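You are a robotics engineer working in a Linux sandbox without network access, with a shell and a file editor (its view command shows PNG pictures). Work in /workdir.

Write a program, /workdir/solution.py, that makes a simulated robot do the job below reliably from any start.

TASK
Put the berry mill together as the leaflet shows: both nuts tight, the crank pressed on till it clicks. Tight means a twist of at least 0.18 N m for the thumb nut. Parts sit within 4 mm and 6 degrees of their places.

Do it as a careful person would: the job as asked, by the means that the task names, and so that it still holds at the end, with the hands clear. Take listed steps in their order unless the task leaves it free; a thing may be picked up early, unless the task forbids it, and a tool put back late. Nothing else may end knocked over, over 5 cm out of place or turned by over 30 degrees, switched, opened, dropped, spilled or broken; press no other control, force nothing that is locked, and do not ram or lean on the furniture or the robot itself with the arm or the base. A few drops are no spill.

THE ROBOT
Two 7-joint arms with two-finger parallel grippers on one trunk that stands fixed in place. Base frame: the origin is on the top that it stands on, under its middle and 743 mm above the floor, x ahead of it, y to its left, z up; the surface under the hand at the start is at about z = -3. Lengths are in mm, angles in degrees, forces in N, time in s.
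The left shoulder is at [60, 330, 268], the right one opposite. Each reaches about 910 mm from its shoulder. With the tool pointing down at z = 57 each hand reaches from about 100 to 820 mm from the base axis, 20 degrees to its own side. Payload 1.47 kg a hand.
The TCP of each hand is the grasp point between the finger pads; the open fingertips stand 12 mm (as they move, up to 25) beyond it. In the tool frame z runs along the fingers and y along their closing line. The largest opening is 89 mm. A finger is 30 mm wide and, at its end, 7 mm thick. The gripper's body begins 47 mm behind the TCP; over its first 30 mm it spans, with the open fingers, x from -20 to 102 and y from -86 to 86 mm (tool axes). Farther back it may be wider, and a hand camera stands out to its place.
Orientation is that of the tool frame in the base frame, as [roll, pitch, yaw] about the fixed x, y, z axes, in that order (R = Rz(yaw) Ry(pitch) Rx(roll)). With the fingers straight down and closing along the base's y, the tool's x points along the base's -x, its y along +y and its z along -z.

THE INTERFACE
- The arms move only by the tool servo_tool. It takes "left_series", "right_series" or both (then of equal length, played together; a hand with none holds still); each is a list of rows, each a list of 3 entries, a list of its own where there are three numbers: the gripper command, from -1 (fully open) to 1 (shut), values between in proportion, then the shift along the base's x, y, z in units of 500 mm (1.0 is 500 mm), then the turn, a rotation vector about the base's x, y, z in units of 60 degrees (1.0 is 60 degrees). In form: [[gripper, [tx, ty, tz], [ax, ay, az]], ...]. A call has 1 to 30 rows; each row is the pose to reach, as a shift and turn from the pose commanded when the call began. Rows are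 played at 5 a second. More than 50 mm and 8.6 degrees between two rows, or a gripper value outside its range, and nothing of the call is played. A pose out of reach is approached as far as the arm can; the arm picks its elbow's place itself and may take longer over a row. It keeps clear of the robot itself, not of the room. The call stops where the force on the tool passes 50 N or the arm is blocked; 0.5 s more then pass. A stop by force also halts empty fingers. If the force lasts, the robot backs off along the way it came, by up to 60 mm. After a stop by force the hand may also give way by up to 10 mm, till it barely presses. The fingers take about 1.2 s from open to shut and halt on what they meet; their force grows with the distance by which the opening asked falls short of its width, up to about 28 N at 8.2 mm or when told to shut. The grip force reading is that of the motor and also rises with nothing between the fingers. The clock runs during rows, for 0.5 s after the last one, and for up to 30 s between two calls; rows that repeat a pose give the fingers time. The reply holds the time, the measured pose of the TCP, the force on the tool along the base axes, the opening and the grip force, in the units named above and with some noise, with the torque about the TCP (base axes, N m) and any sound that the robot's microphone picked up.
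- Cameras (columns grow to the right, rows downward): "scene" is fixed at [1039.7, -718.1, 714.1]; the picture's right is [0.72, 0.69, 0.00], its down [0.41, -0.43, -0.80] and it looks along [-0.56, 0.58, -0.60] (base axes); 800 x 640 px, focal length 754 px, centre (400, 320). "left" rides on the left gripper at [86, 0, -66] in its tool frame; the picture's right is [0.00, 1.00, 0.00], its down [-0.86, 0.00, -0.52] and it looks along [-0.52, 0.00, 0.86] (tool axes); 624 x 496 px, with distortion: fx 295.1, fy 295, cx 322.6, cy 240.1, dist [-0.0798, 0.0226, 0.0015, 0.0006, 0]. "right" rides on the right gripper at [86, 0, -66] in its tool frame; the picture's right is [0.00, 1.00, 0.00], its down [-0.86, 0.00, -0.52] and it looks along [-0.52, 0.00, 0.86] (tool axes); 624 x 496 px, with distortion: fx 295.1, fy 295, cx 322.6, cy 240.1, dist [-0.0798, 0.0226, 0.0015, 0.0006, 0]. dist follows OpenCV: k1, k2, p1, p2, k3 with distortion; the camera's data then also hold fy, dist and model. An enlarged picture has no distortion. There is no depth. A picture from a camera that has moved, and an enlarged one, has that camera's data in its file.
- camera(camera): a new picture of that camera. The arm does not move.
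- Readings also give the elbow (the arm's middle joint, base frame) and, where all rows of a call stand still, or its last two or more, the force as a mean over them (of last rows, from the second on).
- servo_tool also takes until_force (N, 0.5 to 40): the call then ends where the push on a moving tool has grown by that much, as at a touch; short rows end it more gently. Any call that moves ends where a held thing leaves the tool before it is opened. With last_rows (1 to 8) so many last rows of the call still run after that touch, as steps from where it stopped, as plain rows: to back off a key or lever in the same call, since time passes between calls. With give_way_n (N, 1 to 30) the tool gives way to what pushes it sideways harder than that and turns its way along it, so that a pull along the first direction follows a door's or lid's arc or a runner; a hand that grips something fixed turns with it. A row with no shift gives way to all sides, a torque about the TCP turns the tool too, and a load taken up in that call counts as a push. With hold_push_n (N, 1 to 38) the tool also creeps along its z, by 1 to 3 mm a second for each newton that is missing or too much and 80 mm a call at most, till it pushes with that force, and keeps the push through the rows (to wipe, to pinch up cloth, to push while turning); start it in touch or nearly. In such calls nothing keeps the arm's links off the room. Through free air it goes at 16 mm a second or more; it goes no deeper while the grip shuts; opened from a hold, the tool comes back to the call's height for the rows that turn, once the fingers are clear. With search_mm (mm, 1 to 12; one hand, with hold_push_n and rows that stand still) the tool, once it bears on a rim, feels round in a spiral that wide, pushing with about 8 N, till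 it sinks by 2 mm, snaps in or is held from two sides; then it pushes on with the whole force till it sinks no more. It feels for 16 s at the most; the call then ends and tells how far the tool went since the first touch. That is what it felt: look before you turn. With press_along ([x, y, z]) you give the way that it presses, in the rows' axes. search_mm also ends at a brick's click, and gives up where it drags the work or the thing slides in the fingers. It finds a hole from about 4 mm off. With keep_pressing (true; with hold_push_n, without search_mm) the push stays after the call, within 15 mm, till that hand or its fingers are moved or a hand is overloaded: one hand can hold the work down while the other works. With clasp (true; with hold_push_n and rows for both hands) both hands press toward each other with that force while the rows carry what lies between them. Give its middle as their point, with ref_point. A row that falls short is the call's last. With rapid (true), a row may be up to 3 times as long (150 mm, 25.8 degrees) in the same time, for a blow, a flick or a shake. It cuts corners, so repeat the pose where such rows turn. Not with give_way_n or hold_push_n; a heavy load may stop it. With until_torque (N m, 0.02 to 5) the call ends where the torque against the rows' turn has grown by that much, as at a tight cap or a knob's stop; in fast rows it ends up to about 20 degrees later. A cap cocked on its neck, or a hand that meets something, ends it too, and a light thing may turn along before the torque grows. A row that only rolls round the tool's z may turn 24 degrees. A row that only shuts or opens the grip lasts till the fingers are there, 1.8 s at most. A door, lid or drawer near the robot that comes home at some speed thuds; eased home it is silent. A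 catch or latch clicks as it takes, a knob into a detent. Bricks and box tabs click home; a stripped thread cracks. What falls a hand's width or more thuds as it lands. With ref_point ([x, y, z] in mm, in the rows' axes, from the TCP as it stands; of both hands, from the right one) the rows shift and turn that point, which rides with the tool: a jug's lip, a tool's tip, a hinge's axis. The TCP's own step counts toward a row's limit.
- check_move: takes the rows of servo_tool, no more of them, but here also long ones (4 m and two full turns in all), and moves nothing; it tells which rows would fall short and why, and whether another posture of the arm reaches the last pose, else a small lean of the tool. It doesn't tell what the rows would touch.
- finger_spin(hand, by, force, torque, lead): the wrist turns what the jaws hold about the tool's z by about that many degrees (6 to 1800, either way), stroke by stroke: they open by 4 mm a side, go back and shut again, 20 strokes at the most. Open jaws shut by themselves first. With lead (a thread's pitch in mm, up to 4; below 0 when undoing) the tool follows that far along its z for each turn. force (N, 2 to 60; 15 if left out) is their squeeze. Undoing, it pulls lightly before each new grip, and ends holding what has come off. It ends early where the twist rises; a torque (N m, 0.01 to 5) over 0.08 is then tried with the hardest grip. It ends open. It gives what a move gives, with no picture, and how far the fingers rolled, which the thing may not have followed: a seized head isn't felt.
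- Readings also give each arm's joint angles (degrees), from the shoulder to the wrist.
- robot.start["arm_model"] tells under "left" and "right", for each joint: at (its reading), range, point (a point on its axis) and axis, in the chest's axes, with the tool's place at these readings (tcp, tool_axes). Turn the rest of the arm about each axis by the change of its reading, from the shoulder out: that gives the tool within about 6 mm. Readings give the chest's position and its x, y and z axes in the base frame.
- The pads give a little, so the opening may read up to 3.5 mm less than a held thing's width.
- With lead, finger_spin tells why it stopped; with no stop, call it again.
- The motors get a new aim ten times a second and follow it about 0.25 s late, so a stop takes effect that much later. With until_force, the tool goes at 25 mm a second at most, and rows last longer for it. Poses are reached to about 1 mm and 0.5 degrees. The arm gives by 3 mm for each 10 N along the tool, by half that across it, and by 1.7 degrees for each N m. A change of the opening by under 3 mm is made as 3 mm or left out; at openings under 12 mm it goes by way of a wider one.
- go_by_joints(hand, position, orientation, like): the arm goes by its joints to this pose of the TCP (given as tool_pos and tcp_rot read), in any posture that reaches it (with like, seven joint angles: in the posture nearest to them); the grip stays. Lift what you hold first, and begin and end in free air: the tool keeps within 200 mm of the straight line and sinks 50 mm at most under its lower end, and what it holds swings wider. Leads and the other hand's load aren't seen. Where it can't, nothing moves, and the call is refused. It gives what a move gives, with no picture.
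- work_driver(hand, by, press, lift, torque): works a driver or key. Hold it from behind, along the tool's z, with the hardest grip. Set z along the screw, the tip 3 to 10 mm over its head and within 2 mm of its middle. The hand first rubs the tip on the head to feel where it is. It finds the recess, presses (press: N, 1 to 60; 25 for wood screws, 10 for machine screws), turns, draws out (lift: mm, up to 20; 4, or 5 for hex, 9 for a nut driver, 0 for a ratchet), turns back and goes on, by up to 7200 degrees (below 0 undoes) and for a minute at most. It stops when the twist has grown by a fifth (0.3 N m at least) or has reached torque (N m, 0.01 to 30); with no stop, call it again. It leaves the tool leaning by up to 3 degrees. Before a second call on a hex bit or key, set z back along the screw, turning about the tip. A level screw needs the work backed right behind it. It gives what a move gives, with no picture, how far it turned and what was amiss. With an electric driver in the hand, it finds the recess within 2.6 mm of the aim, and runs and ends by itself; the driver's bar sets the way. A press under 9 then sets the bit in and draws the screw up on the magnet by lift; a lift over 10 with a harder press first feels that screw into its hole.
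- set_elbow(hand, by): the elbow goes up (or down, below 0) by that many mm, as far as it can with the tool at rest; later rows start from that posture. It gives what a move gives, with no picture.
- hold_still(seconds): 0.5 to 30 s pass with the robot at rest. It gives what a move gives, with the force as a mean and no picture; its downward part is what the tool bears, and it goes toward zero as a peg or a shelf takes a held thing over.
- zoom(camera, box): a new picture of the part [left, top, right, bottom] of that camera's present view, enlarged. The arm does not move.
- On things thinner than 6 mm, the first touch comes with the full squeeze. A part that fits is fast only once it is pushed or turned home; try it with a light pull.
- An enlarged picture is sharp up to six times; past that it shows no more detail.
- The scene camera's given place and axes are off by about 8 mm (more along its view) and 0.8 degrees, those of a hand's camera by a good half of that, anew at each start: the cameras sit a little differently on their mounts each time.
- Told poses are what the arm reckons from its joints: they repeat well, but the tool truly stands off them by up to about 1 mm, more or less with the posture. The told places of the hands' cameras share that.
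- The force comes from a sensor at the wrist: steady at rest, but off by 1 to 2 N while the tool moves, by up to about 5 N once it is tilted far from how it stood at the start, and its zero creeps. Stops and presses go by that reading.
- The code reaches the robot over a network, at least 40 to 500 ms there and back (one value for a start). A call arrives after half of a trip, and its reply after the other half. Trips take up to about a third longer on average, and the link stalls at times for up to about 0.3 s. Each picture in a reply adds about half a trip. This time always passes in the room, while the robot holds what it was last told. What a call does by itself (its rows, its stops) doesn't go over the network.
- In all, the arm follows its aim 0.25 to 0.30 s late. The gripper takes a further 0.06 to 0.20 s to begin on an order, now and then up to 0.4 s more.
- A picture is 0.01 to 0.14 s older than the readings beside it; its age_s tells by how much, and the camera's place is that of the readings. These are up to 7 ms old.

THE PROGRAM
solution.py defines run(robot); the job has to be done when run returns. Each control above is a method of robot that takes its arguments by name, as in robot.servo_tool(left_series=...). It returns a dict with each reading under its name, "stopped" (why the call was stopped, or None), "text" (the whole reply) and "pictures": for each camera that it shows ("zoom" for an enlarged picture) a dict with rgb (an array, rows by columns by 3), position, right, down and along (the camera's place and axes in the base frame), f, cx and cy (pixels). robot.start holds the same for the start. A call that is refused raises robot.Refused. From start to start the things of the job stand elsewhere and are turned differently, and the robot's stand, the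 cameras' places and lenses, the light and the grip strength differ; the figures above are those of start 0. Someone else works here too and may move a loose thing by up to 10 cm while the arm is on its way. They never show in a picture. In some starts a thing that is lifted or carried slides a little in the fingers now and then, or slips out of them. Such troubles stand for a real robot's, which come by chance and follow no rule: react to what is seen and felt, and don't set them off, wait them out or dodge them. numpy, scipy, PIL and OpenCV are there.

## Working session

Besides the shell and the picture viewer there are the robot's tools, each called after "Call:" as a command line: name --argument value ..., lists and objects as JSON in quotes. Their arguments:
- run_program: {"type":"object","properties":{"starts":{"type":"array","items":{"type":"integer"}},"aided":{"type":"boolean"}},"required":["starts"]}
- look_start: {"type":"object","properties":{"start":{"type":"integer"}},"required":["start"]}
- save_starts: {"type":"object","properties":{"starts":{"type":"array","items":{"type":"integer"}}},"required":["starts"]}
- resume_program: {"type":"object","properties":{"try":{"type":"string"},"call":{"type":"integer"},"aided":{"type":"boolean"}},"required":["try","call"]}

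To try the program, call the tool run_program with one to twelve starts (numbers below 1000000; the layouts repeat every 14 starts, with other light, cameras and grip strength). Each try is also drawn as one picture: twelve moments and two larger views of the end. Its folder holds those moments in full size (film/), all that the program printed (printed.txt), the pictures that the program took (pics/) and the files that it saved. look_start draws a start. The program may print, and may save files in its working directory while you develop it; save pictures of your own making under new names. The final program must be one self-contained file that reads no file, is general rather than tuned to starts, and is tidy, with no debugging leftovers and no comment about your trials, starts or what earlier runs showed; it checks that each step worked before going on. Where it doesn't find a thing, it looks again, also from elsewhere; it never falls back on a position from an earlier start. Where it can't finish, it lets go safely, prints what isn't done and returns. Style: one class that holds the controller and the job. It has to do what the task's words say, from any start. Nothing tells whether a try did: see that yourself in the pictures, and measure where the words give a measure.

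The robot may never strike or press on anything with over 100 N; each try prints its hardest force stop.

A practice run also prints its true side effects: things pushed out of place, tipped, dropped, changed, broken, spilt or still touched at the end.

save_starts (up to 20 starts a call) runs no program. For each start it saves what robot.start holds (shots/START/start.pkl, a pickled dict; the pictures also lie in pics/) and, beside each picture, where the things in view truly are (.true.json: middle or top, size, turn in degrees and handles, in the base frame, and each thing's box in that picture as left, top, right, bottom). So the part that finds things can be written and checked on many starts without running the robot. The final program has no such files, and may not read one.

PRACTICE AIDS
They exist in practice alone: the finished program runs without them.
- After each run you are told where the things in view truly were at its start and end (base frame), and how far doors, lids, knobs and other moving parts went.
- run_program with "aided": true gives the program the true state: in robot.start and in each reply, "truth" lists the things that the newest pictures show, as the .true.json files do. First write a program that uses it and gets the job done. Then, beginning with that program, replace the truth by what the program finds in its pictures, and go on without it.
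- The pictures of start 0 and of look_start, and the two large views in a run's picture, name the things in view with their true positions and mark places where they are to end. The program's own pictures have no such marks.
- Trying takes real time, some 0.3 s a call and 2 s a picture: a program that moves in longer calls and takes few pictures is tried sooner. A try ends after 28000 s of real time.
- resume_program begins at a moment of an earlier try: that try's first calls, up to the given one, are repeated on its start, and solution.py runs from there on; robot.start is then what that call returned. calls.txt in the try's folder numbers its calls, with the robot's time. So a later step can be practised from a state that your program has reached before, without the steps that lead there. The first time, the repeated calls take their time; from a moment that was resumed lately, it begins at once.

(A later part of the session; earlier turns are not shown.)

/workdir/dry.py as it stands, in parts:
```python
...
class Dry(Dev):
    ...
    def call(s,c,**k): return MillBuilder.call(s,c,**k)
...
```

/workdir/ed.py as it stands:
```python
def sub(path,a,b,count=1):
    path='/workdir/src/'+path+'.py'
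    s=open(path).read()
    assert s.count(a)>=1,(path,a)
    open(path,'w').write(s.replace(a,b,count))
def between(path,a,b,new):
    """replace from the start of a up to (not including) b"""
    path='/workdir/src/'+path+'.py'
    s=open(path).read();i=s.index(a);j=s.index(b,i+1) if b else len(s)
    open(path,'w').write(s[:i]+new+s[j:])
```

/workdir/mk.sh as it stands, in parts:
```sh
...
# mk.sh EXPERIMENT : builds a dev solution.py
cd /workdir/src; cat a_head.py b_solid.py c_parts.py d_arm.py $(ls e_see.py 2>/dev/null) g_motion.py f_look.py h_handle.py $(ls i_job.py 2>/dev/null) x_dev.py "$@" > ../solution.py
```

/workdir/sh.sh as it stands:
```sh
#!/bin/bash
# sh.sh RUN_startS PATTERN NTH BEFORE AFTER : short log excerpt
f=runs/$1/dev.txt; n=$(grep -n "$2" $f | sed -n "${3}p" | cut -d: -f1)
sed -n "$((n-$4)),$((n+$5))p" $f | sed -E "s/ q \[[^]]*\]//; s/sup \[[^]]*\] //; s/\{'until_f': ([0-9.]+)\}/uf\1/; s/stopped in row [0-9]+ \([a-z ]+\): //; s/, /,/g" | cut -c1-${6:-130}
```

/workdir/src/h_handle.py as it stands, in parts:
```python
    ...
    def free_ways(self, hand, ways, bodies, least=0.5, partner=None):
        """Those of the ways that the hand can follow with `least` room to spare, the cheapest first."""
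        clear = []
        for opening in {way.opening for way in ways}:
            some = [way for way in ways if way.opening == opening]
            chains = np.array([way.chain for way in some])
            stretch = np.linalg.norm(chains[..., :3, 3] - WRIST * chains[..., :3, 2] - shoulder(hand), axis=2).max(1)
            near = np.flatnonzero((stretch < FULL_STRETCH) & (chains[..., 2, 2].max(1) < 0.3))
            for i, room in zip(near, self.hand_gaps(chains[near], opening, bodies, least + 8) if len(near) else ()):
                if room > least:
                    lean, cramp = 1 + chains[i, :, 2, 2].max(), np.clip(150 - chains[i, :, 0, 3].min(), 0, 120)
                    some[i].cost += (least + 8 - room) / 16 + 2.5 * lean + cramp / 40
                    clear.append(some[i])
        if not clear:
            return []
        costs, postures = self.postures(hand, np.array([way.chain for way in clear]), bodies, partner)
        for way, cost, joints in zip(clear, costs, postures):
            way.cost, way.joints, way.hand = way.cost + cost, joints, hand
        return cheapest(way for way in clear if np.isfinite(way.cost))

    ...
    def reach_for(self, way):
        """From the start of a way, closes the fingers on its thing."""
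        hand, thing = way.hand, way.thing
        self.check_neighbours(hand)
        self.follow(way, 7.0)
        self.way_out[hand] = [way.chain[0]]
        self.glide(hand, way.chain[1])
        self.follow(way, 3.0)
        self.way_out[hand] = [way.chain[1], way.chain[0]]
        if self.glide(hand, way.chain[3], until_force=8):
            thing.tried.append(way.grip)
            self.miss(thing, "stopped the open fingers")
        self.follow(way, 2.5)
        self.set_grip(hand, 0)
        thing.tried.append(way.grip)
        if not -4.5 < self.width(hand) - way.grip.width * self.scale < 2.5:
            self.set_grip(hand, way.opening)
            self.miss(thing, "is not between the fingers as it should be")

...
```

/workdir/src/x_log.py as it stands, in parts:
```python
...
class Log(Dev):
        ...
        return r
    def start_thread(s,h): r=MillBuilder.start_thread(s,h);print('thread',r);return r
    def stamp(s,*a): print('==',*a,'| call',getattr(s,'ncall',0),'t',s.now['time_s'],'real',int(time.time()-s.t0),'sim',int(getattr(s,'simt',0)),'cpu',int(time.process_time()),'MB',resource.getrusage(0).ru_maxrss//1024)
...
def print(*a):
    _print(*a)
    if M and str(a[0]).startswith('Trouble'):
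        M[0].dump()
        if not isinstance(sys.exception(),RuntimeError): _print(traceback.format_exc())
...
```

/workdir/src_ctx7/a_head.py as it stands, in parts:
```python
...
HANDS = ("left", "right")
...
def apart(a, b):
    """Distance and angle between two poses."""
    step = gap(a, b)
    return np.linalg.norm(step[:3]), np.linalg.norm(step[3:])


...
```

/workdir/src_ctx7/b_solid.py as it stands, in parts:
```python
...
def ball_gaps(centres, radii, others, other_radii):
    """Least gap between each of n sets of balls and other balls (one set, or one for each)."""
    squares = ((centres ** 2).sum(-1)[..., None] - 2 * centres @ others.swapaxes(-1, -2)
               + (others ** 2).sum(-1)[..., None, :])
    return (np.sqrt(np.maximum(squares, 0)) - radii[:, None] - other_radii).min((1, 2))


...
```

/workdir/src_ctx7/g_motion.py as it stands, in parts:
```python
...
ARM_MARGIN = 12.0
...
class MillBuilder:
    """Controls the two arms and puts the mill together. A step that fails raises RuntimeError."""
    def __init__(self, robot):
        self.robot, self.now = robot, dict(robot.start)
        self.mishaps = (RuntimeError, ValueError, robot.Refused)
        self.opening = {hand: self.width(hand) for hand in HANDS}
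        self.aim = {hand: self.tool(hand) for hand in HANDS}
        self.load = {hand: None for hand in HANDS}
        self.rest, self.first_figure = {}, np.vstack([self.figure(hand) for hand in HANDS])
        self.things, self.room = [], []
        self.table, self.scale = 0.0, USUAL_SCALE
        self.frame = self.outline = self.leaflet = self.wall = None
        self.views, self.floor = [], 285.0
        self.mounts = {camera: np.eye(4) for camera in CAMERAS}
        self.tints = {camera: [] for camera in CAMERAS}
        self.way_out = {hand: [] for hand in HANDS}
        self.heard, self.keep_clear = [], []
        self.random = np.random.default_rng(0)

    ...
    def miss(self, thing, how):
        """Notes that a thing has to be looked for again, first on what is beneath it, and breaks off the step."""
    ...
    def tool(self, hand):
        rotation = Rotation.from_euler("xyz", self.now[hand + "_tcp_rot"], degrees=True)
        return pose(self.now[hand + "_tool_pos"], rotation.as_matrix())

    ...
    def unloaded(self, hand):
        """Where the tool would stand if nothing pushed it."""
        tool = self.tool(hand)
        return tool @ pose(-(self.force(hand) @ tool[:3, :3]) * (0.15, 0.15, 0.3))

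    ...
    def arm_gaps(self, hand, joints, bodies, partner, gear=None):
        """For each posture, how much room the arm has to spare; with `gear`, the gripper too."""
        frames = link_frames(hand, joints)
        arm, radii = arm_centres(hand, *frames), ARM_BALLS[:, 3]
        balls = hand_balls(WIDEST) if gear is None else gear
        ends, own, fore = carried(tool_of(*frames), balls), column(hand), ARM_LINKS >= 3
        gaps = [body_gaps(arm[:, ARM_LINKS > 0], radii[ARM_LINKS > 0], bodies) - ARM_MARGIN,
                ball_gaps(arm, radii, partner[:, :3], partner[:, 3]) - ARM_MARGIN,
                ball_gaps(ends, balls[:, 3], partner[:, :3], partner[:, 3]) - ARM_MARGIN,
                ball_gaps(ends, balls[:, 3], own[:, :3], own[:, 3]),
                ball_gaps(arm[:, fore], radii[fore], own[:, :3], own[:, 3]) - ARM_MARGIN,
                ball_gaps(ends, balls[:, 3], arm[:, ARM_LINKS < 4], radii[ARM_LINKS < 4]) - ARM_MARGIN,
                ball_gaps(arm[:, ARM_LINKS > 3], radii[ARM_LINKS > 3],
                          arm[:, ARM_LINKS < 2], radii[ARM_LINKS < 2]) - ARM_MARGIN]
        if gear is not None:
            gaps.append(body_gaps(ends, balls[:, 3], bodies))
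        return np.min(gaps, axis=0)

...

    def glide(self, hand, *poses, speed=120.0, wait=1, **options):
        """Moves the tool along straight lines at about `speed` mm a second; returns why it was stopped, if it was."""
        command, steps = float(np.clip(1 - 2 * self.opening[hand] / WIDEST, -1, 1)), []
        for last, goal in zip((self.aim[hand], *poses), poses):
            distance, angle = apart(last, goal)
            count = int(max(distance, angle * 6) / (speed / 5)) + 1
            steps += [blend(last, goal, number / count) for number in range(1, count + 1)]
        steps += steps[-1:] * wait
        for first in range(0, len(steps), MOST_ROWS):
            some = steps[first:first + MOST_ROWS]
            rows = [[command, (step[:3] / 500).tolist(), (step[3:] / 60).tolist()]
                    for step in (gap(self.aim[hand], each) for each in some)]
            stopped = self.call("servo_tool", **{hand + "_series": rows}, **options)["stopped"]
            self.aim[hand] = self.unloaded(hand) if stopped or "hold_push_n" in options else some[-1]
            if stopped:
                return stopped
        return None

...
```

```bash
cd /workdir && sed -n '420,566p' runs/029_start0/dev.txt | grep -v "^ \. " | sed -E "s/sup \[[^]]*\] //; s/, /,/g" | cut -c1-150; cat src/x_dev.py | head -40
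```

```text
== fit nut | call 414 t 704.7 real 891 sim 764 cpu 106 MB 345
begin right cost 0.3 open 50 z [-0. -0. -1.]
neigh #115 [0.93,0.92]
sight #116 nut ok moved 0.8 6.2 agr [0.95 1.  ] err [ 0.3  0.7 -1.4] yaw -25.6 tilt 0
sight #117 nut ok moved 0.6 0.3 agr [0.92 1.  ] err [-0.   0.2 -1.2] yaw -25.9 tilt 0
sight #118 nut ok moved 0.7 0.3 agr [0.81 1.  ] err [-0.6 -0.2 -1. ] yaw -25.6 tilt 0
CHAOS nut
Trouble: the nut was dropped.
close #119 nut [] [  99. -264.    4.]
close #120 nut [(0.04,2),(0.03,1),(0.02,0)] err [74.   2.3 -5.5] yaw 36.3 tilt 90
close #121 nut [(0.34,1),(0.13,2),(0.1,0)] err [ -78.4 -207.6    3.1] yaw 12.3 tilt 0
examine #122 nut 0.52 err [-163.5 -147.5    0.9] yaw 15.3 tilt 90 up [-0.02 -0.99  0.15] bottom 1.3
close #123 nut [(0.45,1),(0.18,2),(0.19,0)] err [84.2 69.1  3.1] yaw 40.5 tilt 0
examine #124 nut 0.45 err [84.2 69.1  3.1] yaw 40.5 tilt 0 up [-0. -1. -0.] bottom 0.0
close #125 nut [(0.4,1),(0.27,0),(0.15,2)] err [ 86.6 119.    3.1] yaw 29.5 tilt 0
examine #126 nut 0.40 err [ 86.6 119.    3.1] yaw 29.5 tilt 0 up [-0. -1. -0.] bottom -0.0
close #127 nut [(0.2,0),(0.15,2),(0.11,1)] err [-149.5 -458.9   -5.5] yaw 27.7 tilt 90
examine #128 nut 0.16 err [-149.6 -459.2   -5.7] yaw 30.8 tilt 90 up [-0.  0.  1.] bottom -0.3
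begin right cost 6.9 open 50 z [ 0.04  0.5  -0.87]
neigh #129 [0.92]
sight #130 nut ok moved 0.8 2.4 agr [0.91 1.  ] err [ 0.7  2.4 -1.2] yaw 22.1 tilt 0
sight #131 nut ok moved 0.9 0.2 agr [0.86 1.  ] err [ 0.8  3.2 -1. ] yaw 21.9 tilt 0
sight #132 nut ok moved 0.7 0.1 agr [0.87 1.  ] err [ 0.7  3.7 -0.5] yaw 22.0 tilt 0
CHAOS nut
Trouble: the nut was dropped.
close #133 nut [(0.77,0),(0.64,2),(0.43,1)] err [ 2.7 -2.1 -1.7] yaw -14.4 tilt 180
examine #134 nut 0.82 err [-0.2 -0.5 -4.4] yaw -14.0 tilt 180 up [ 0. -0.  1.] bottom -3.0
begin left cost 6.8 open 50 z [-0.35  0.79 -0.5 ]
neigh #135 [0.96]
sight #136 nut ok moved 1.4 0.8 agr [0.97 1.  ] err [-0.4  0.9 -4.4] yaw -14.7 tilt 180
sight #137 nut ok moved 0.2 0.9 agr [0.97 1.  ] err [-0.4  1.1 -4.3] yaw -13.8 tilt 180
sight #138 nut ok moved 0.6 0.7 agr [0.98 1.  ] err [-0.6  0.5 -4.2] yaw -13.1 tilt 180
check_hold #139 nut ok moved 0.9 1.3 agr [0.94 0.95] err [-0.7  0.3 -3. ] yaw -17.0 tilt 178
LAY nut [220.  90.  -3.] [0. 0. 1.]
begin left cost 9.2 open 29 z [-0.43  0.75 -0.5 ]
sight #140 nut ok moved 1.1 3.3 agr [0.97 1.  ] at [220.8  89.3   3.4]
begin right cost 0.6 open 50 z [ 0. -0. -1.]
neigh #141 [0.92]
sight #142 nut ok moved 1.9 2.9 agr [0.91 1.  ] at [221.5  91.    3.3]
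sight #143 nut ok moved 0.2 0.1 agr [0.91 1.  ] at [221.3  91.    3.2]
sight #144 nut ok moved 0.4 0.3 agr [0.8 1. ] at [221.5  91.1   3. ]
check_hold #145 nut ok moved 2.9 0.7 agr [0.74 0.97] err [ 0.1  0.6 -3.8] yaw 12.8 tilt 180
begin right cost 0.2 open 29 z [ 0.01  0.   -1.  ]
sight #146 frame ok moved 0.8 0.1 agr [0.95 0.51] err [-0.5 -0.2 -0.8] yaw -0.1 tilt 0
check_hold #147 nut ok moved 0.3 0.3 agr [0.77 0.97] err [-0.3  0.6 -3.3] yaw 12.9 tilt 179
sight #148 frame ok moved 0.7 0.1 agr [0.96 0.55] err [ 0.2 -0.3 -0.8] yaw 0.0 tilt 0
check_hold #149 nut ok moved 0.6 0.1 agr [0.74 0.97] err [ 0.6  0.9 -3.8] yaw 13.3 tilt 179
thread True
== fit nut | call 552 t 986.0 real 1220 sim 1038 cpu 160 MB 345
Trouble: the hands cannot get at the nut or its seat.

import pickle,time,builtins,os
_f=open('dev.txt' if os.path.exists('printed.txt') or 'runs' in os.getcwd() else '/dev/stdout','a') if 'runs' in os.getcwd() or os.path.exists('printed.txt') else __import__('sys').stdout
def print(*a): builtins.print(*a,file=_f,flush=True)
NAMES={'mill frame':FRAME,'juice pan':PAN,'long-shafted roller':LONG_ROLLER,'short-shafted roller':SHORT_ROLLER,'bearing cap':CAP,'thumb nut':NUT,'wooden hopper':HOPPER,'crank':CRANK,'roller cradle':CRADLE,'leaflet':LEAFLET}
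def true_place(t,s,z0):
    k=NAMES[t['name']];c=np.array(t['centre'],float)
    sh=build(k.solids,s if k is not LEAFLET else t['size'][0]/420)
    R=turn(Z,t['yaw'])
    if k in(LONG_ROLLER,SHORT_ROLLER): R=turn(Z,t['yaw']+90)
    if k is CRANK: R=turn(Z,t['yaw']-90)@turn(X,90)
    return sh,moved(R,c-R[:3,:3]@sh.middle)
class Dev(MillBuilder):
    quiet=False
    def __init__(s,robot):
        cv2.setNumThreads(1)
        if 'left_tool_pos' not in robot.start: robot.start.update(robot.hold_still(seconds=.5))
        MillBuilder.__init__(s,robot)
    def call(s,control,**k):
        t=time.time()
        try: r=MillBuilder.call(s,control,**k)
        except s.robot.Refused as e: print('REFUSED',control,e,np.round(k.get('position',0)),np.round(k.get('like',0)));raise
        h=k.get('hand') or ('left' if 'left_series' in k else 'right' if 'right_series' in k else getattr(s,'lasth','right'));s.lasth=h
        if 'left_tool_pos' in r and not s.quiet:
            print(control[:5],{a:(np.round(b).astype(int).tolist() if isinstance(b,list) else b) for a,b in k.items() if 'series' not in a and a not in('position','orientation','like','hand')},'STOP' if r['stopped'] else '',h[0],r[h+'_tool_pos'],r[h+'_tcp_rot'],'F',r[h+'_force'],'M',r[h+'_moment'],'w',r[h+'_grip_width'],r[h+'_grasp_force'],'q',np.round(r[h+'_joint angles']).astype(int).tolist(),[l for l in r['text'].split('\n') if not l.startswith(('left','right','time','chest'))])
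        return r
    def look(s,camera,*a):
        v=MillBuilder.look(s,camera,*a);s.raw=getattr(s,'raw',[]);v.no=len(s.raw)
        s.raw.append(dict(camera=camera,picture=s.now['pictures']['zoom'],balls=np.vstack([s.figure(h,loaded=False) for h in HANDS]),truth=s.now.get('truth'),full=not a,tool={h:s.tool(h) for h in HANDS}));return v
    def truth(s,T):
        f=[t for t in T if t['name']=='mill frame'][0];s.scale=f['size'][0]/200;s.table=f['foot_top_z'][0]
        s.things=[]
        for t in T:
            sh,p=true_place(t,s.scale,s.table);s.things.append(Record(kind=NAMES[t['name']],shape=sh,place=p,seat=None,seats=None,hold=None,grip=None,lost=False,tried=[]))
        s.frame=s.of(FRAME)[0];s.frame.seat=np.eye(4);s.things.sort(key=lambda t:t is not s.frame);s.room=fixtures(s.table)
        s.wall=shift(y=2000);s.floor=130
        for l in s.of(LEAFLET): s.room.append((build([box((-3000,3000),(100,400),(-800,2000),WHITE)]),l.place));s.wall=l.place@shift(y=100)
        for h in HANDS: s.choose_rest(h)
    def of(s,k): return [t for t in s.things if t.kind is k]
    def shot(s,h,tag,box=None):
```

```bash
cd /workdir && cat src/f_look.py
```

```text
    # ----------------------------------------------------------- looking

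    def look(self, camera, target=None, radius=0.0):
        """An undistorted picture; with a target, enlarged to show that far around it."""
        lens = self.robot.start["pictures"][camera]
        size = np.array(lens["rgb"].shape[1::-1])
        low, high = np.zeros(2), size
        if target is not None:
            local = apply(inverse(self.camera(camera)), target)
            slope = local[:2] / max(local[2], 1)
            spot = slope * (1 - 0.06 * min(slope @ slope, 2)) * lens["f"] + (lens["cx"], lens["cy"])
            half = size * np.clip(lens["f"] * radius / max(local[2], 1) / size[1], 0.1, 0.5)
            low = np.clip(spot - half, 0, size - 2 * half)
            high = low + 2 * half
        picture = self.call("zoom", camera=camera, box=[int(edge) for edge in (*low, *high)])["pictures"]["zoom"]
        robot = np.vstack([self.figure(hand, loaded=False) for hand in HANDS])
        view = make_view(camera, picture, self.mounts[camera], robot)
        if target is None and len(self.tints[camera]) < 7:
            tint = table_tint(view, self.table)
            self.tints[camera] += [] if tint is None else [tint]
        view.table = self.table_colour(camera)
        return view

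    def look_at(self, hand, shape, place):
        return self.look(hand, apply(place, shape.middle), 1.2 * shape.radius + 50)

    def camera(self, hand):
        return self.tool(hand) @ CAMERA_MOUNT @ self.mounts[hand]

    def table_colour(self, camera):
        return np.median(self.tints[camera] or sum(self.tints.values(), []), axis=0)

    def viewpoints(self, hand, target, distance, headings, dips, screens):
        """Free poses from which the hand's camera sees the target past the screens, the easiest first."""
        options = []
        for heading, dip in itertools.product(headings, dips):
            tool = looking_at(target, distance, heading, dip)
            eye = (tool @ CAMERA_MOUNT)[:3, 3]
            if (lowest(tool[None], self.gear(hand))[0] > self.floor
                    and cast(screens, eye, (target - eye)[None])[0][0] > 0.92):
                options.append(Record(chain=tool[None], opening=self.width(hand), cost=abs(dip - dips[0]) / 30))
        options = self.free_ways(hand, options, self.bodies(), 25)
        return sorted(options, key=lambda option: option.cost + self.effort(hand, option.joints[0]))

    def effort(self, hand, joints):
        return np.linalg.norm((joints - self.joints(hand)) * JOINT_WEIGHTS) / 150

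    def go_to_see(self, hand, target, distance, headings=range(0, 360, 30), dips=STEEP_DIPS, screens=()):
        """Brings the hand's camera to bear on the target; tells whether that could be done."""
        for option in self.viewpoints(hand, np.asarray(target, float), distance, headings, dips, screens)[:2]:
            self.make_way_for(hand)
            if self.travel(hand, option.joints[0], needed=False):
                return True
        return False

    def hand_facing(self, shape, place, others):
        """A hand whose camera has a clear, close view of the shape at the place as it stands, or None."""
        for hand in HANDS:
            ray = apply(place, shape.middle) - self.camera(hand)[:3, 3]
            if (np.linalg.norm(ray) < 480 and unit(ray)[2] < -0.7 and unit(ray) @ self.camera(hand)[:3, 2] > 0.75
                    and agreement(self.look_at(hand, shape, place), shape, place, others)[1] > 0.97):
                return hand
        return None

    def go_round(self, target, distance, dips, screens, hand=None):
        """Yields a hand that sees the target, each time from another side; one that is named first stays put."""
        used = []
        for _ in range(3):
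            if used or hand is None:
                headings = [each for each in range(0, 360, 30) if all(abs(wrap(each - old)) > 55 for old in used)]
                hands = sorted(HANDS, key=lambda each: np.linalg.norm(target - shoulder(each)) + 500 * self.parked(each))
                hand = next((each for each in hands for more in (0, 60, 140)
                             if self.go_to_see(each, target, distance + more, headings, dips, screens)), None)
            if hand is None:
                return
            used.append(bearing(target - self.camera(hand)[:3, 3]))
            dips = LOW_DIPS
            yield hand

    def sweep(self, hand, spots):
        """Adds overviews of the table around the spots, given for the right hand."""
        for x, y in spots:
            if self.go_to_see(hand, (x, y * SIDE[hand], self.table), 480):
                self.views.append(self.look(hand))

    # ---------------------------------------------------------- the room

    def find_room(self):
        """Finds the leaflet, and the wall that it stands against; the wrists turn for more views if need be."""
        things = self.bodies()[len(self.room):]
        for hand, angle in (*itertools.product(HANDS, (50, -100)), (None, 0)):
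            score, place = find_leaflet(self.views, self.table, fixtures(self.table)[1:] + things)
            if score > 4.2 or self.leaflet:
                break
            if hand is None:
                raise RuntimeError("the leaflet is not to be seen")
            self.glide(hand, self.aim[hand] @ turn(Z, angle))
            self.views += [self.look(hand), self.look("scene")]
        guesses = [place] if self.leaflet is None else [
            start @ shift(y=back) for start in (place, self.leaflet.place) for back in (0, -35, -70)]
        self.leaflet = max((fit_leaflet(self.views, guess, self.table, things) for guess in guesses),
                           key=lambda fit: fit.support)
        self.room = fixtures(self.table) + [(build(LEAFLET.solids, self.leaflet.scale), self.leaflet.place)]
        self.wall = find_table_end(self.views, self.leaflet.place, self.room[1:])
        taken_up = (apply(inverse(self.wall), self.first_figure[:, :3])[:, 1] + self.first_figure[:, 3]).max()
        self.room.append((build([box((-3000, 3000), (max(taken_up, 10), 900), (-5, 2000), WHITE)]), self.wall))
        self.outline = table_outline(self.views, self.table)
        for hand in HANDS:
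            self.choose_rest(hand)

    # ------------------------------------------------------- calibrating

    def study_frame(self, hand):
        """Enlarged views of the frame from several sides and distances, and in several parts of the picture."""
        frame, studies = self.frame, []
        middle, facing = apply(frame.place, frame.shape.middle), bearing(frame.place[:3, 0])
        stands = [(35, 65, 250, 0), (125, 50, 330, 130), (215, 70, 450, -220), (305, 55, 260, 0)]
        spares = [(80, 70, 450, 200), (260, 70, 260, 0), (170, 60, 300, -100), (350, 60, 400, 150)]
        for number, (side, dip, distance, aside) in enumerate(stands + spares):
            if number >= len(stands) and len(studies) >= len(stands):
                break
            target = middle + apply(turn(Z, facing + side), (0, aside, 0))
            if self.go_to_see(hand, target, distance, facing + side + np.array([0, 20, -20, 45, -45]), (dip, 60, 45)):
                self.views.append(self.look(hand))
                studies.append(self.look(hand, middle, 150))
        return studies

    def sightings(self, studies):
        """For each view that shows the frame well, where its corners lie in the picture."""
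        frame, seen = self.frame, []
        for view in studies:
            turns = [spun(frame.shape, frame.place, yaw) for yaw in (-6, -3, 0, 3, 6)]
            rough = match([view], frame.shape, turns, 40, ())[1]
            ray = apply(rough, frame.shape.middle) - view.place[:3, 3]
            fits = [refine([view], frame.shape, start, (10, 10, 20, 1.5, 1.5, 3), reaches=WIDE_REACHES)
                    for start in [frame.place] + [moved(rough, share * ray) for share in (-0.04, 0, 0.04, 0.08)]]
            place, support = max(fits, key=lambda fit: fit[1])
            if support > 0.62:
                seen.append((view, project(view, apply(inverse(view.place) @ place, frame.shape.corners[::5]))))
        if not all(sum(view.camera == hand for view, _ in seen) >= 2 for hand in HANDS):
            raise RuntimeError("the frame was not seen well enough")
        return seen

    def calibrate(self, studies, post=None):
        """Finds the hand cameras' true mounts, the mill's scale and the table's height from views of the frame
        and, once it has been felt, the height of its posts."""
        seen, start, corners = self.sightings(studies), self.frame.place, build(FRAME.solids).corners[::5]
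        spreads = np.r_[30, 30, 10, 5, 0.05, np.tile((5, 5, 7, 0.6, 0.6, 0.6), 2)]

        def mount(numbers, hand):
            return nudge(numbers[5:].reshape(2, 6)[HANDS.index(hand)])

        def placed(numbers):
            return shift(*start[:2, 3]) @ shift(*numbers[:3]) @ turn(Z, bearing(start[:3, 0]) + numbers[3])

        def misses(numbers):
            scale = USUAL_SCALE + numbers[4]
            points = apply(placed(numbers), corners * scale)
            felt = 0.0 if post is None else numbers[2] + POST_HEIGHT * scale - post
            return np.concatenate([numbers / spreads / 2, np.full(20, 2 * felt)] + [
                (project(view, apply(inverse(view.told @ mount(numbers, view.camera)), points)) - spots).ravel() / 2
                for view, spots in seen])

        numbers = optimize.least_squares(misses, np.zeros(len(spreads)), loss="soft_l1", x_scale=spreads).x
        self.mounts.update({hand: mount(numbers, hand) for hand in HANDS})
        self.table, self.scale = numbers[2], USUAL_SCALE + numbers[4]
        self.frame.place, self.frame.shape = placed(numbers), build(FRAME.solids, self.scale)
        for view in self.views + studies:
            view.place, view.table = view.told @ self.mounts[view.camera], self.table_colour(view.camera)

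    def feel_post(self):
        """The height of the frame's posts, by a touch with the shut fingers."""
        tops = [self.frame.place @ self.sized(shift(x, y, POST_HEIGHT)) for x in (-62, 62) for y in (-43, 43)]
        touches = [top @ facing_down(heading) @ shift(z=-fingertip(0)) for top in tops for heading in range(0, 360, 45)]
        ways = [way for hand in HANDS for way in self.free_ways(hand, [
            Record(chain=np.array([moved(at, 75 * Z), moved(at, 28 * Z)]), opening=0.0, cost=2.0 * self.parked(hand))
            for at in touches], self.bodies())]
        hand = self.begin(cheapest(ways)).hand
        above = self.aim[hand]
        self.way_out[hand] = [above]
        self.glide(hand, moved(above, -45 * Z))
        touched = self.touch(hand, moved(above, -100 * Z), speed=15, force=4)
        height = self.unloaded(hand)[2, 3] - fingertip(0)
        self.withdraw(hand)
        self.set_grip(hand, WIDEST)
        if not touched or abs(height - POST_HEIGHT * self.scale) > 22:
            raise RuntimeError("the frame's post was not where it was seen")
        return height

    # ------------------------------------------------------ finding things

    def add(self, kind, place, seat=None):
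        self.things.append(Record(kind=kind, shape=build(kind.solids, self.scale), place=place, seat=seat,
                                  seats=None, grip=None, hold=None, lost=False, tried=[]))
        return self.things[-1]

    def place_at(self, thing, place):
        """Notes a thing's new place; what sits in the frame goes with it."""
        thing.place, thing.lost = place, False
        for part in self.mill() if thing is self.frame else ():
            part.place, part.lost = place @ self.sized(part.seat), False

    def right_way_round(self, kind, views, place):
        """Some things look nearly the same turned about; their marks tell which way they lie."""
        if not kind.marks:
            return place
        marks, shape = build(kind.marks, self.scale), build(kind.solids, self.scale)
        return max((place, settle(views, shape, place @ turn(Z, 180), (), 3.0).place), key=lambda each: refine(
            views, marks, each, np.full(6, 0.3), [(shape, each)], (3, 2))[1])

    def candidates(self, kind, view, spot, level, faces, masks):
        """Fits of such a thing to the view, near the spot and lying on each of the faces, the best first."""
        shape, fits = build(kind.solids, self.scale), []
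        for down, flips in faces:
            score, place = search([view], kind, shape, down, level, spot, masks)
            if score > 0.25:
                fit = settle([view], shape, place, self.scenery())
                fits.append(Record(rating=fit.rating * score ** 0.3, place=fit.place, flips=flips))
        return by_evidence([view], shape, fits)

    def guesses(self, kind, faces, refuted=()):
        """Places where the overviews show something like a thing of the kind, one for each spot, the best first."""
        shape, others, found = build(kind.solids, self.scale), self.scenery(), []
        level = self.table + shape.middle[2] - shape.corners[:, 2].min()
        for spot in likely_spots(self.views, shape, others, (400, 0, level), 800):
            room = body_gaps(spot[None, None], [0.0], others)[0]
            if (len(found) < 7 and inside(self.outline, spot) > 0 and room > 6
                    and all(np.linalg.norm(spot - each) > 20 for each in refuted)):
                found.append(best_of(fit for view in nearest_views(self.views, spot, others)
                                     for fit in self.candidates(kind, view, spot, self.table, faces, others)))
                found[-1].rating *= min(1, 0.4 + room / 40)
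        return [fit.place for fit in sorted(found, key=lambda fit: -fit.rating) if fit.rating > 0]

    def examine(self, kind, guess, disturbed):
        """Fits such a thing to a close view of a guessed place; to views from two sides if it may lie anyhow."""
        shape, others, views, fits = build(kind.solids, self.scale), self.scenery(), [], []
        middle, level = apply(guess, shape.middle), bottom(shape, guess)
        masks = [body for body in others if not disturbed or body[0].stuff[0] in (shape.stuff[0], ROBOT)]
        for hand in self.go_round(middle, 240 + shape.radius, STEEP_DIPS, others, self.hand_facing(shape, guess, others)):
            views.append(self.look_at(hand, shape, fits[0].place if fits else guess))
            if fits:
                fits = by_evidence(views, shape, [perch(views, shape, fit.place, others) for fit in fits])
                break
            fits = [fit for fit in self.candidates(kind, views[0], middle, level, kind.faces, masks) if fit.rating > 0.12]
            doubt = disturbed or any(fit.flips and fit.evidence > 0.9 * fits[0].evidence for fit in fits)
            if not fits or fits[0].rating > SURE and not doubt:
                break
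        best = best_of(fits[:1])
        if best.rating > FAIRLY_SURE:
            best.place = self.right_way_round(kind, views, best.place)
        return best

    def find(self, kind, last=None):
        """The place of a thing of the kind that is not yet known, or that is lost since it was at the last place."""
        shape, disturbed = build(kind.solids, self.scale), last is not None
        sweeps = [(hand, [last[:2, 3] * (1, SIDE[hand])]) for hand in sorted(HANDS, key=self.parked) if disturbed]
        sweeps += [(hand, spots) for spots in (OVERVIEWS, FURTHER_OVERVIEWS) for hand in HANDS]
        fits, refuted = [], []
        for hand, spots in [(None, [])] + sweeps:
            self.sweep(hand, spots)
            faces = [face for face in kind.faces if disturbed or hand or not face[1]]
            guesses = self.guesses(kind, faces, refuted)[:3]
            refuted += [apply(guess, shape.middle) for guess in guesses]
            for guess in guesses[:1] + [last] * (disturbed and hand is None) + guesses[1:]:
                fits.append(self.examine(kind, guess, disturbed))
                if fits[-1].rating > SURE:
                    return fits[-1].place
            if hand and best_of(fits).rating > FAIRLY_SURE:
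                return best_of(fits).place
        raise RuntimeError(f"the {kind.name} is not to be seen")

    def find_part(self, kind):
        place = self.find(kind)
        for part, offset in IN_CRADLE if kind is FULL_CRADLE else [(kind, np.eye(4))]:
            self.add(part, place @ self.sized(offset))

    def find_again(self, thing):
        """Looks for a thing that is not where it was believed to be."""
        last = thing.place
        if thing.seats and np.linalg.norm((last - self.frame.place)[:2, 3]) < 110:
            self.check_seat(thing)
            if not thing.lost:
                return
        for part in self.mill() if thing is self.frame else ():
            part.lost = True
        self.views = [self.look(camera) for camera in CAMERAS]
        place = self.find(thing.kind, last)
        if thing is self.frame and apart(place, last)[1] > 90:
            place = place @ turn(Z, 180)
        self.place_at(thing, place)

    def look_around(self):
        self.views = [self.look(camera) for camera in CAMERAS[::-1]]
        self.find_room()
        for hand in HANDS[::-1]:
            self.sweep(hand, OVERVIEWS)
        self.find_room()

    def survey(self):
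        """Finds the room, the frame and the loose parts, and calibrates the cameras on the way."""
        self.persist(self.look_around, attempts=2)
        self.floor = 150.0
        self.frame = self.add(FRAME, np.eye(4), seat=np.eye(4))
        self.persist(self.measure_mill, attempts=4)
        self.find_room()
        for kind in (HOPPER, PAN, FULL_CRADLE, CRANK, CAP, CAP, NUT, NUT):
            self.persist(self.find_part, kind, attempts=2)
        self.views, self.floor = [], self.table + 105

    def measure_mill(self):
        """Finds the frame and takes from it the mill's scale, the table's height and the cameras' mounts."""
        self.frame.lost, self.frame.seat = True, None
        try:
            guesses = self.guesses(FRAME, FRAME.faces)
            if not guesses:
                raise RuntimeError("the frame is not to be seen")
            self.frame.place, self.frame.lost = guesses[0], False
            studies = [view for hand in sorted(HANDS, key=self.parked) for view in self.study_frame(hand)]
            self.calibrate(studies)
            self.frame.place = self.right_way_round(FRAME, studies, self.frame.place)
            self.calibrate(studies, self.feel_post())
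        except RuntimeError:
            self.views = [self.look("scene")]
            for hand in HANDS:
                self.sweep(hand, OVERVIEWS + FURTHER_OVERVIEWS)
            raise
        finally:
            self.frame.lost, self.frame.seat = False, np.eye(4)

    # --------------------------------------------------- keeping track

    def sight(self, hand, thing, spread):
        """Puts a thing's place right by a close view, unless it is hidden; breaks off if it is not there."""
        view, others = self.look_at(hand, thing.shape, thing.place), self.scenery(thing)
        shown = agreement(view, thing.shape, thing.place, others)[1]
        fit = track([view], thing.shape, thing.place, others, spread)
        if shown > 0.2 and fit.rating < STILL_THERE:
            self.miss(thing, "is not where it was")
        if shown > 0.2 or shown > 0.08 and fit.rating > SURE:
            self.place_at(thing, fit.place)

    def check_neighbours(self, hand):
        """Breaks off if a loose thing in view has left its place."""
        view = self.look(hand)
        for thing in self.loose():
            if thing is not self.load[hand]:
                suits, shown = agreement(view, thing.shape, thing.place, self.scenery(thing))
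                if shown > 0.8 and suits < 0.25:
                    self.miss(thing, "has been moved")

    def check_hold(self, hand):
        """Sees how the part lies in the fingers now; breaks off if it is gone."""
        thing, tool = self.load[hand], self.tool(hand)
        view, others = self.look_at(hand, thing.shape, thing.place), self.scenery(thing)
        pads = tool @ shift(z=fingertip(self.width(hand)) - 8)
        fits = [refine([view], thing.shape, pads @ slip @ inverse(pads) @ thing.place, (3, 0.6, 3, 0.7, 4, 0.7),
                       others, WIDE_REACHES[1:], pads) for slip in SLIPS]
        place, support = max(fits, key=lambda fit: fit[1] + 0.1 * (fit is fits[0]) - sum(apart(fit[0], thing.place)) / 150)
        if support * suitability([view], thing.shape, place, others) < STILL_THERE:
            self.feel_hold(hand)
            raise RuntimeError(f"the {thing.kind.name} lies askew in the fingers")
        thing.place, thing.hold = place, inverse(tool) @ place

    def note_seated(self, thing):
        thing.seat = inverse(self.frame.place) @ thing.place
        thing.seat[:3, 3] /= self.scale

    def check_seat(self, thing, hand=None):
        """Tells whether a part sits in a seat that it was meant for, and notes where it is or that it is lost."""
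        frame, kind, shape, views = self.frame, thing.kind, thing.shape, []
        thing.seat, thing.lost = None, True
        meant = frame.place @ self.sized(thing.seats[len(thing.seats) // 2])
        outward = unit(np.subtract(*kind.way[-2:])) * kind.play[:3]
        for camera in self.go_round(apply(meant, kind.grips[0].tips * self.scale), 230, LOW_DIPS, self.scenery(), hand):
            views.append(self.look_at(camera, shape, meant))
            fit = track(views, frame.shape, frame.place, self.scenery(frame), 2.0)
            if fit.rating > SURE:
                self.place_at(frame, fit.place)
            others = self.scenery(thing)
            goal = max((frame.place @ self.sized(seat) for seat in thing.seats), key=lambda goal: sum(
                np.prod(agreement(view, shape, goal, others)) for view in views))
            snug = [refine(views, shape, goal @ pose(share * outward), kind.play, others, WIDE_REACHES[2:], goal)
                    for share in (0, 0.4, 0.8)]
            free = [refine(views, shape, moved(goal, lift * Z), (4, 4, 4, 5, 5, 5), others, WIDE_REACHES)
                    for lift in (0, 10, 20)]
            place, support = max(snug + [(place, support - 0.1) for place, support in free], key=lambda fit: fit[1])
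            thing.lost = support * suitability(views, shape, place, others) < STILL_THERE
            if not thing.lost:
                thing.place = place
                if (abs(gap(np.eye(4), inverse(goal) @ place)) < np.maximum(kind.play, 3)).all():
                    self.note_seated(thing)
                    return True
        return False
```

```bash
cd /workdir && ./sh.sh 029_start5 "not between" 2 9 1 260; grep -h -o "\['[a-zA-Z ]\{6,40\}" runs/02[89]_start*/dev.txt | sort | uniq -c | sort -rn | head -20
```

```text
begin right cost 4.7 open 83 z [-0.34 -0.05 -0.94]
neigh #94 [0.99]
sight #95 cap ok moved 0.4 0.1 agr [0.98 0.98] err [-0.   0.3 -0.3] yaw 16.0 tilt 90
 . 361 servo   r [159.9,248.8,86.0] F [0.2,-0.7,1.0] w 83.6  
sight #96 cap ok moved 0.7 0.2 agr [0.98 0.98] err [ 0.3  0.8 -0.4] yaw 22.6 tilt 90
 . 363 servo uf8  r [160.2,248.9,86.5] F [0.3,-0.5,1.2] w 83.6  
sight #97 cap ok moved 0.1 0.1 agr [0.98 0.98] err [ 0.2  0.8 -0.5] yaw 25.6 tilt 90
 . 365 servo   r [160.2,248.9,86.3] F [0.3,-0.6,1.2] w 0.0  
 . 366 servo   r [160.2,248.9,86.2] F [0.4,-0.7,1.2] w 82.8  
Trouble: the cap is not between the fingers as it should be.
 . 367 servo   r [201.6,255.0,198.7] F [0.2,-0.7,1.0] w 82.8  
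    231 ['stops so far
    148 ['stopped in row 
     64 ['fingers rolled
      3 ['the right tool went since the first touc
      2 ['the left tool went since the first touch
```

```bash
cd /workdir && cp -r src src_ctx8 && python - <<'E'
from ed import *
sub('g_motion','''            stopped = self.call("servo_tool", **{hand + "_series": rows}, **options)["stopped"]
''','''            stopped = self.call("servo_tool", **{hand + "_series": rows}, **options)["stopped"]
            if not (stopped or "hold_push_n" in options) and max(apart(self.unloaded(hand), some[-1])) > 6:
                stopped = "the tool falls short"
                self.out_of_reach[hand].append(steps[-1])
''')
sub('g_motion','''        self.way_out = {hand: [] for hand in HANDS}
''','''        self.way_out = {hand: [] for hand in HANDS}
        self.out_of_reach = {hand: [] for hand in HANDS}
''')
sub('g_motion','''ball_gaps(ends, balls[:, 3], own[:, :3], own[:, 3]),''','''ball_gaps(ends, balls[:, 3], own[:, :3], own[:, 3]) - ARM_MARGIN,''')
sub('h_handle','''                    some[i].cost += (least + 8 - room) / 16 + 2.5 * lean + cramp / 40
''','''                    some[i].cost += (least + 8 - room) / 16 + 2.5 * lean + cramp / 40
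                    for barred in self.out_of_reach[hand]:
                        unlike = np.linalg.norm((chains[i] - barred) * (60, 60, 60, 1), axis=(1, 2)).min()
                        some[i].cost += max(4 - unlike / 15, 0)
''')
sub('h_handle','''            thing.tried.append(way.grip)
            self.miss(thing, "stopped the open fingers")''','''            self.out_of_reach[hand].append(way.chain[3])
            self.miss(thing, "was not reached by the open fingers")''')
E
cat mk.sh dall.sh; cat dry.py | head -50
```

```text
#!/bin/bash
# mk.sh EXPERIMENT : builds a dev solution.py
cd /workdir/src; cat a_head.py b_solid.py c_parts.py d_arm.py $(ls e_see.py 2>/dev/null) g_motion.py f_look.py h_handle.py $(ls i_job.py 2>/dev/null) x_dev.py "$@" > ../solution.py
cd /workdir; ./mk.sh x0.py; export OMP_NUM_THREADS=1 OPENBLAS_NUM_THREADS=1
timeout 560 python dry.py 14 1 2 3 4 5 6 > o1.txt 2>&1 & timeout 560 python dry.py 7 8 9 10 11 12 13 > o2.txt 2>&1; wait; cat o1.txt o2.txt | uniq | cut -c1-420
import sys,pickle,time
exec(open('solution.py').read())
from show import things
ROOMS=pickle.load(open('rooms.pkl','rb'))
class Refused(Exception): pass
class Fake:
    Refused=Refused
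    def __init__(s,st):
        s.start=st;s.q={h:np.array(st[h+'_joint angles']) for h in HANDS};s.w={h:89. for h in HANDS};s.n=0;s.t=0
        st.update(s.state())
    def state(s,stop=None,text=''):
        d=dict(stopped=stop,text=text);s.n+=1
        for h in HANDS:
            T=forward(h,s.q[h])[0]
            d.update({h+'_tool_pos':T[:3,3].tolist(),h+'_tcp_rot':Rotation.from_matrix(T[:3,:3]).as_euler('xyz',degrees=True).tolist(),h+'_joint angles':s.q[h].tolist(),h+'_grip_width':s.w[h],h+'_force':[0,0,0]})
        return d
    def go_by_joints(s,hand,position,orientation,like): s.t+=1+np.abs(s.q[hand]-like).max()/40;s.q[hand]=np.array(like);return s.state()
    def servo_tool(s,**k):
        h='left' if 'left_series' in k else 'right';rows=k[h+'_series'];assert 1<=len(rows)<=30;T0=s.m.aim[h];last=np.zeros(6)
        for g,t,a in rows:
            st=np.r_[np.array(t)*500,np.array(a)*60];assert np.linalg.norm((st-last)[:3])<=50 and apart(nudge(st),nudge(last))[1]<=8.6,(st,last);last=st
            T=pose(T0[:3,3]+st[:3],nudge(st)[:3,:3]@T0[:3,:3]);q,ok=solve_joints(h,T[None],s.q[h][None]);s.q[h]=q[0]
        if not ok[0]: print('  SHORT',h,apart(forward(h,q)[0],T),q.round())
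        s.t+=len(rows)*.2+.5
        s.w[h]=(1-g)/2*89
        if g==1 and s.m.gw: s.w[h]=s.m.gw
        return s.state('touch' if k.get('until_force')==3 and s.m.tch else None,'heard: snap' if 'hold_push_n' in k and 'search_mm' not in k else '')
    def finger_spin(s,hand,by,**k):
        s.k=getattr(s,'k',0)+1;s.w[hand]=37.
        for a in (.3,.3,.4):
            q,ok=solve_joints(hand,(forward(hand,s.q[hand])[0]@turn(Z,by*a))[None],s.q[hand][None]);s.q[hand]=q[0]
            if not ok[0]: print('  SHORT spin')
        return s.state('torque asked for' if s.k%2==0 else None)
class Dry(Dev):
    gw=0;tch=False
    def call(s,c,**k): return MillBuilder.call(s,c,**k)
    def survey(s):
        s.truth(things(s.no));R=ROOMS[s.no%14 or 14];s.things=[t for t in s.things if t.kind is not LEAFLET]
        s.outline,s.wall=R['outline'],R['wall'];s.room=fixtures(s.table)+[(build(LEAFLET.solids,R['ls']),R['leaf']),(build([box((-3000,3000),(R['wallbox'],900),(-5,2000),WHITE)]),s.wall)]
        for h in HANDS: s.choose_rest(h)
        s.floor=s.table+105
    def sight(s,*a): pass
    def check_neighbours(s,*a): pass
    def check_hold(s,*a): pass
    def find_again(s,t): t.lost=False
    def check_seat(s,t,h=None):
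        t.seat=t.seats[len(t.seats)//2];t.place=s.frame.place@s.sized(t.seat);t.lost=False;return True
    def reach_for(s,w):
        s.gw=w.grip.width*s.scale;MillBuilder.reach_for(s,w);s.say(f'{w.thing.kind.name[:4]}:{w.hand[0]}{w.cost:.1f}')
    def lay(s,w): s.say(f'LAY{w.path.places[-1][:2,3].round().astype(int)}');MillBuilder.lay(s,w)
```

```bash
cd /workdir && bash dall.sh
```

```text
== 14 (0) pan:r1.1 (3) shor:r0.5 (4) long:l1.4 (4) cap:l0.4 (6) cap:r0.8 (6) nut:r0.3 (7) nut:r0.2 (8) nut:l5.8 (10) LAY[220  90] (10) nut:r0.6 (10) nut:r0.2 (11) hopp:r3.4 (12) cran:l2.1 (14) The mill is put together.
   calls 197 robot time 387 cpu 14
== 1 (0) SITE [244. 314.],-94->[344. 314.],-154 (23) nut:r0.1 (28) LAY[400   0] (28) fram:l0.4 (29) pan:l2.0 (33) LAY[226  34] (33) pan:l3.7 (34) shor:l0.3 (35) long:l0.6 (36) cap:l0.5 (37) cap:l4.5 (37) nut:l0.3 (38) nut:l0.2 (38) nut:l0.7 (39) nut:l1.2 (40) hopp:l0.1 (42) cran:l1.9 (43) The mill is put together.
   calls 214 robot time 411 cpu 45
== 2 (0) pan:r1.4 (3) shor:r0.7 (4) long:l1.0 (4) cap:r0.8 (5) cap:r1.1 (5) nut:r0.3 (6) nut:r0.2 (7) nut:r0.2 (7) nut:r0.1 (8) hopp:r0.0 (9) cran:r2.0 (11) The mill is put together.
   calls 180 robot time 351 cpu 11
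== 3 (0) SITE [427.  68.],50->[427.  18.],30 (21) fram:l0.0 (22) pan:r1.9 (25) shor:l0.7 (26) long:l0.6 (26) cap:l0.4 (27) cap:l1.1 (29) nut:l0.3 (30) nut:l0.2 (30) nut:l0.3 (31) nut:l0.2 (32) hopp:r1.4 (33) cran:r2.3 (34) The mill is put together.
   calls 198 robot time 384 cpu 35
== 4 (0) pan:r0.7 (3) shor:r0.3 (4) long:l1.7 (4) cap:l0.3 (7) cap:l0.5 (8) nut:l0.3 (9) nut:l0.2 (10) nut:r1.3 (11) nut:r0.2 (12) hopp:r0.1 (13) cran:r2.0 (14) The mill is put together.
   calls 187 robot time 366 cpu 15
== 5 (0) SITE [481.  83.],-165->[581.  33.],-165 (27) fram:l0.0 (27) pan:r0.8 (31) LAY[ 681 -186] (31) pan:l0.9 (32) shor:l0.3 (34) long:l0.5 (35) cap:l0.4 (37) cap:r0.8 (38) nut:l0.6 (38) nut:l0.2 (39) nut:r0.6 (39) nut:r0.2 (40) hopp:l2.7 (41) cran:l1.9 (42) The mill is put together.
   calls 213 robot time 424 cpu 43
== 6 (0) pan:l3.1 (2) shor:l0.5 (3) long:l0.8 (4) cap:l0.6 (5) cap:l2.9 (6) nut:l0.4 (7) nut:l0.2 (8) nut:l2.3 (8) nut:l0.8 (9) hopp:l0.2 (11) cran:l2.9 (12) The mill is put together.
   calls 184 robot time 364 cpu 12
== 7 (0) SITE [404.  14.],46->[354. 114.],46 (15) pan:r0.6 (17) LAY[ 297 -315] (17) cap:r0.1 (24) LAY[265 225] (24) fram:l0.0 (26) pan:r2.6 (29) shor:l0.6 (30) long:l0.5 (30) cap:r0.7 (33) cap:l1.5 (33) nut:l0.3 (34) nut:l0.1 (35) nut:l0.3 (36) nut:l0.2 (37) hopp:l0.4 (38) cran:l2.6 (40) The mill is put together.
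   calls 238 robot time 469 cpu 42
== 8 (0) pan:r1.0 (2) shor:r0.3 (3) long:r0.8 (3) cap:r0.5 (5) cap:r0.5 (5) nut:r0.3 (6) nut:r0.1 (6) nut:r1.3 (7) nut:r0.1 (7) hopp:r2.1 (8) cran:r2.4 (9) LAY[475 -40] (9) cran:r1.7 (10) The mill is put together.
   calls 190 robot time 366 cpu 11
== 9 (0) SITE [157. -66.],-108->[ 307. -116.],-108 (22) pan:l0.6 (25) LAY[569 141] (25) nut:l0.1 (32) LAY[ 445 -135] (32) fram:l0.0 (32) pan:l2.9 (35) shor:l0.6 (38) long:l1.1 (39) cap:l0.4 (41) cap:l0.5 (41) nut:l0.3 (42) nut:l0.2 (43) nut:l0.3 (44) nut:l0.9 (45) hopp:r0.6 (46) cran:r3.6 (47) The mill is put together.
   calls 220 robot time 422 cpu 47
== 10 (0) pan:r3.1 (2) shor:r2.5 (3) long:l2.3 (5) LAY[ 253 -128] (5) long:l0.9 (6) cap:l0.5 (8) cap:l2.0 (8) nut:l0.3 (9) nut:l0.2 (10) nut:l1.4 (10) nut:l1.2 (11) hopp:l0.2 (13) cran:l6.7 (14) The mill is put together.
   calls 200 robot time 406 cpu 17
== 11 (0) pan:r1.9 (3) shor:r0.4 (4) long:r0.8 (5) cap:r0.4 (6) cap:r0.9 (7) nut:r0.3 (8) nut:r0.2 (9) nut:l0.6 (10) nut:l0.2 (11) hopp:r1.1 (12) cran:r3.0 (14) LAY[754   4] (14) cran:r3.2 (15) The mill is put together.
   calls 196 robot time 388 cpu 15
== 12 (0) SITE [ 355. -199.],-85->[ 455. -199.],-85 (28) fram:r0.0 (28) pan:r3.4 (31) shor:r0.4 (33) long:l1.5 (34) cap:l0.4 (36) cap:l6.2 (37) nut:l0.3 (42) nut:l0.2 (43) nut:r0.5 (44) nut:r0.1 (44) hopp:r0.0 (45) cran:r1.9 (46) The mill is put together.
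   calls 196 robot time 380 cpu 46
== 13 (0) pan:r0.8 (3) shor:r0.3 (4) long:r0.6 (5) cap:r0.4 (6) cap:r1.8 (7) nut:r0.3 (8) nut:r0.2 (8) nut:r0.2 (9) nut:r0.1 (10) hopp:r4.6 (10) cran:r6.2 (12) The mill is put together.
   calls 180 robot time 355 cpu 13
```

```bash
cd /workdir && python - <<'E'
s=open('src/x_log.py').read()
if 'def glide' not in s:
    s=s.replace("    def start_thread(s,h)","""    def glide(s,h,*a,**k):
        r=MillBuilder.glide(s,h,*a,**k)
        if r and 'falls short' in r: print('SHORT FAIL',h,np.round(apart(s.tool(h),a[-1]),1),a[-1][:3,3].round())
        return r
    def start_thread(s,h)""")
    open('src/x_log.py','w').write(s)
E
./mk.sh x_log.py; df -h /workdir | tail -1; du -sh runs
```

```text
/dev/vda        252G  5.4G   76G   7% /
3.8G	runs
```

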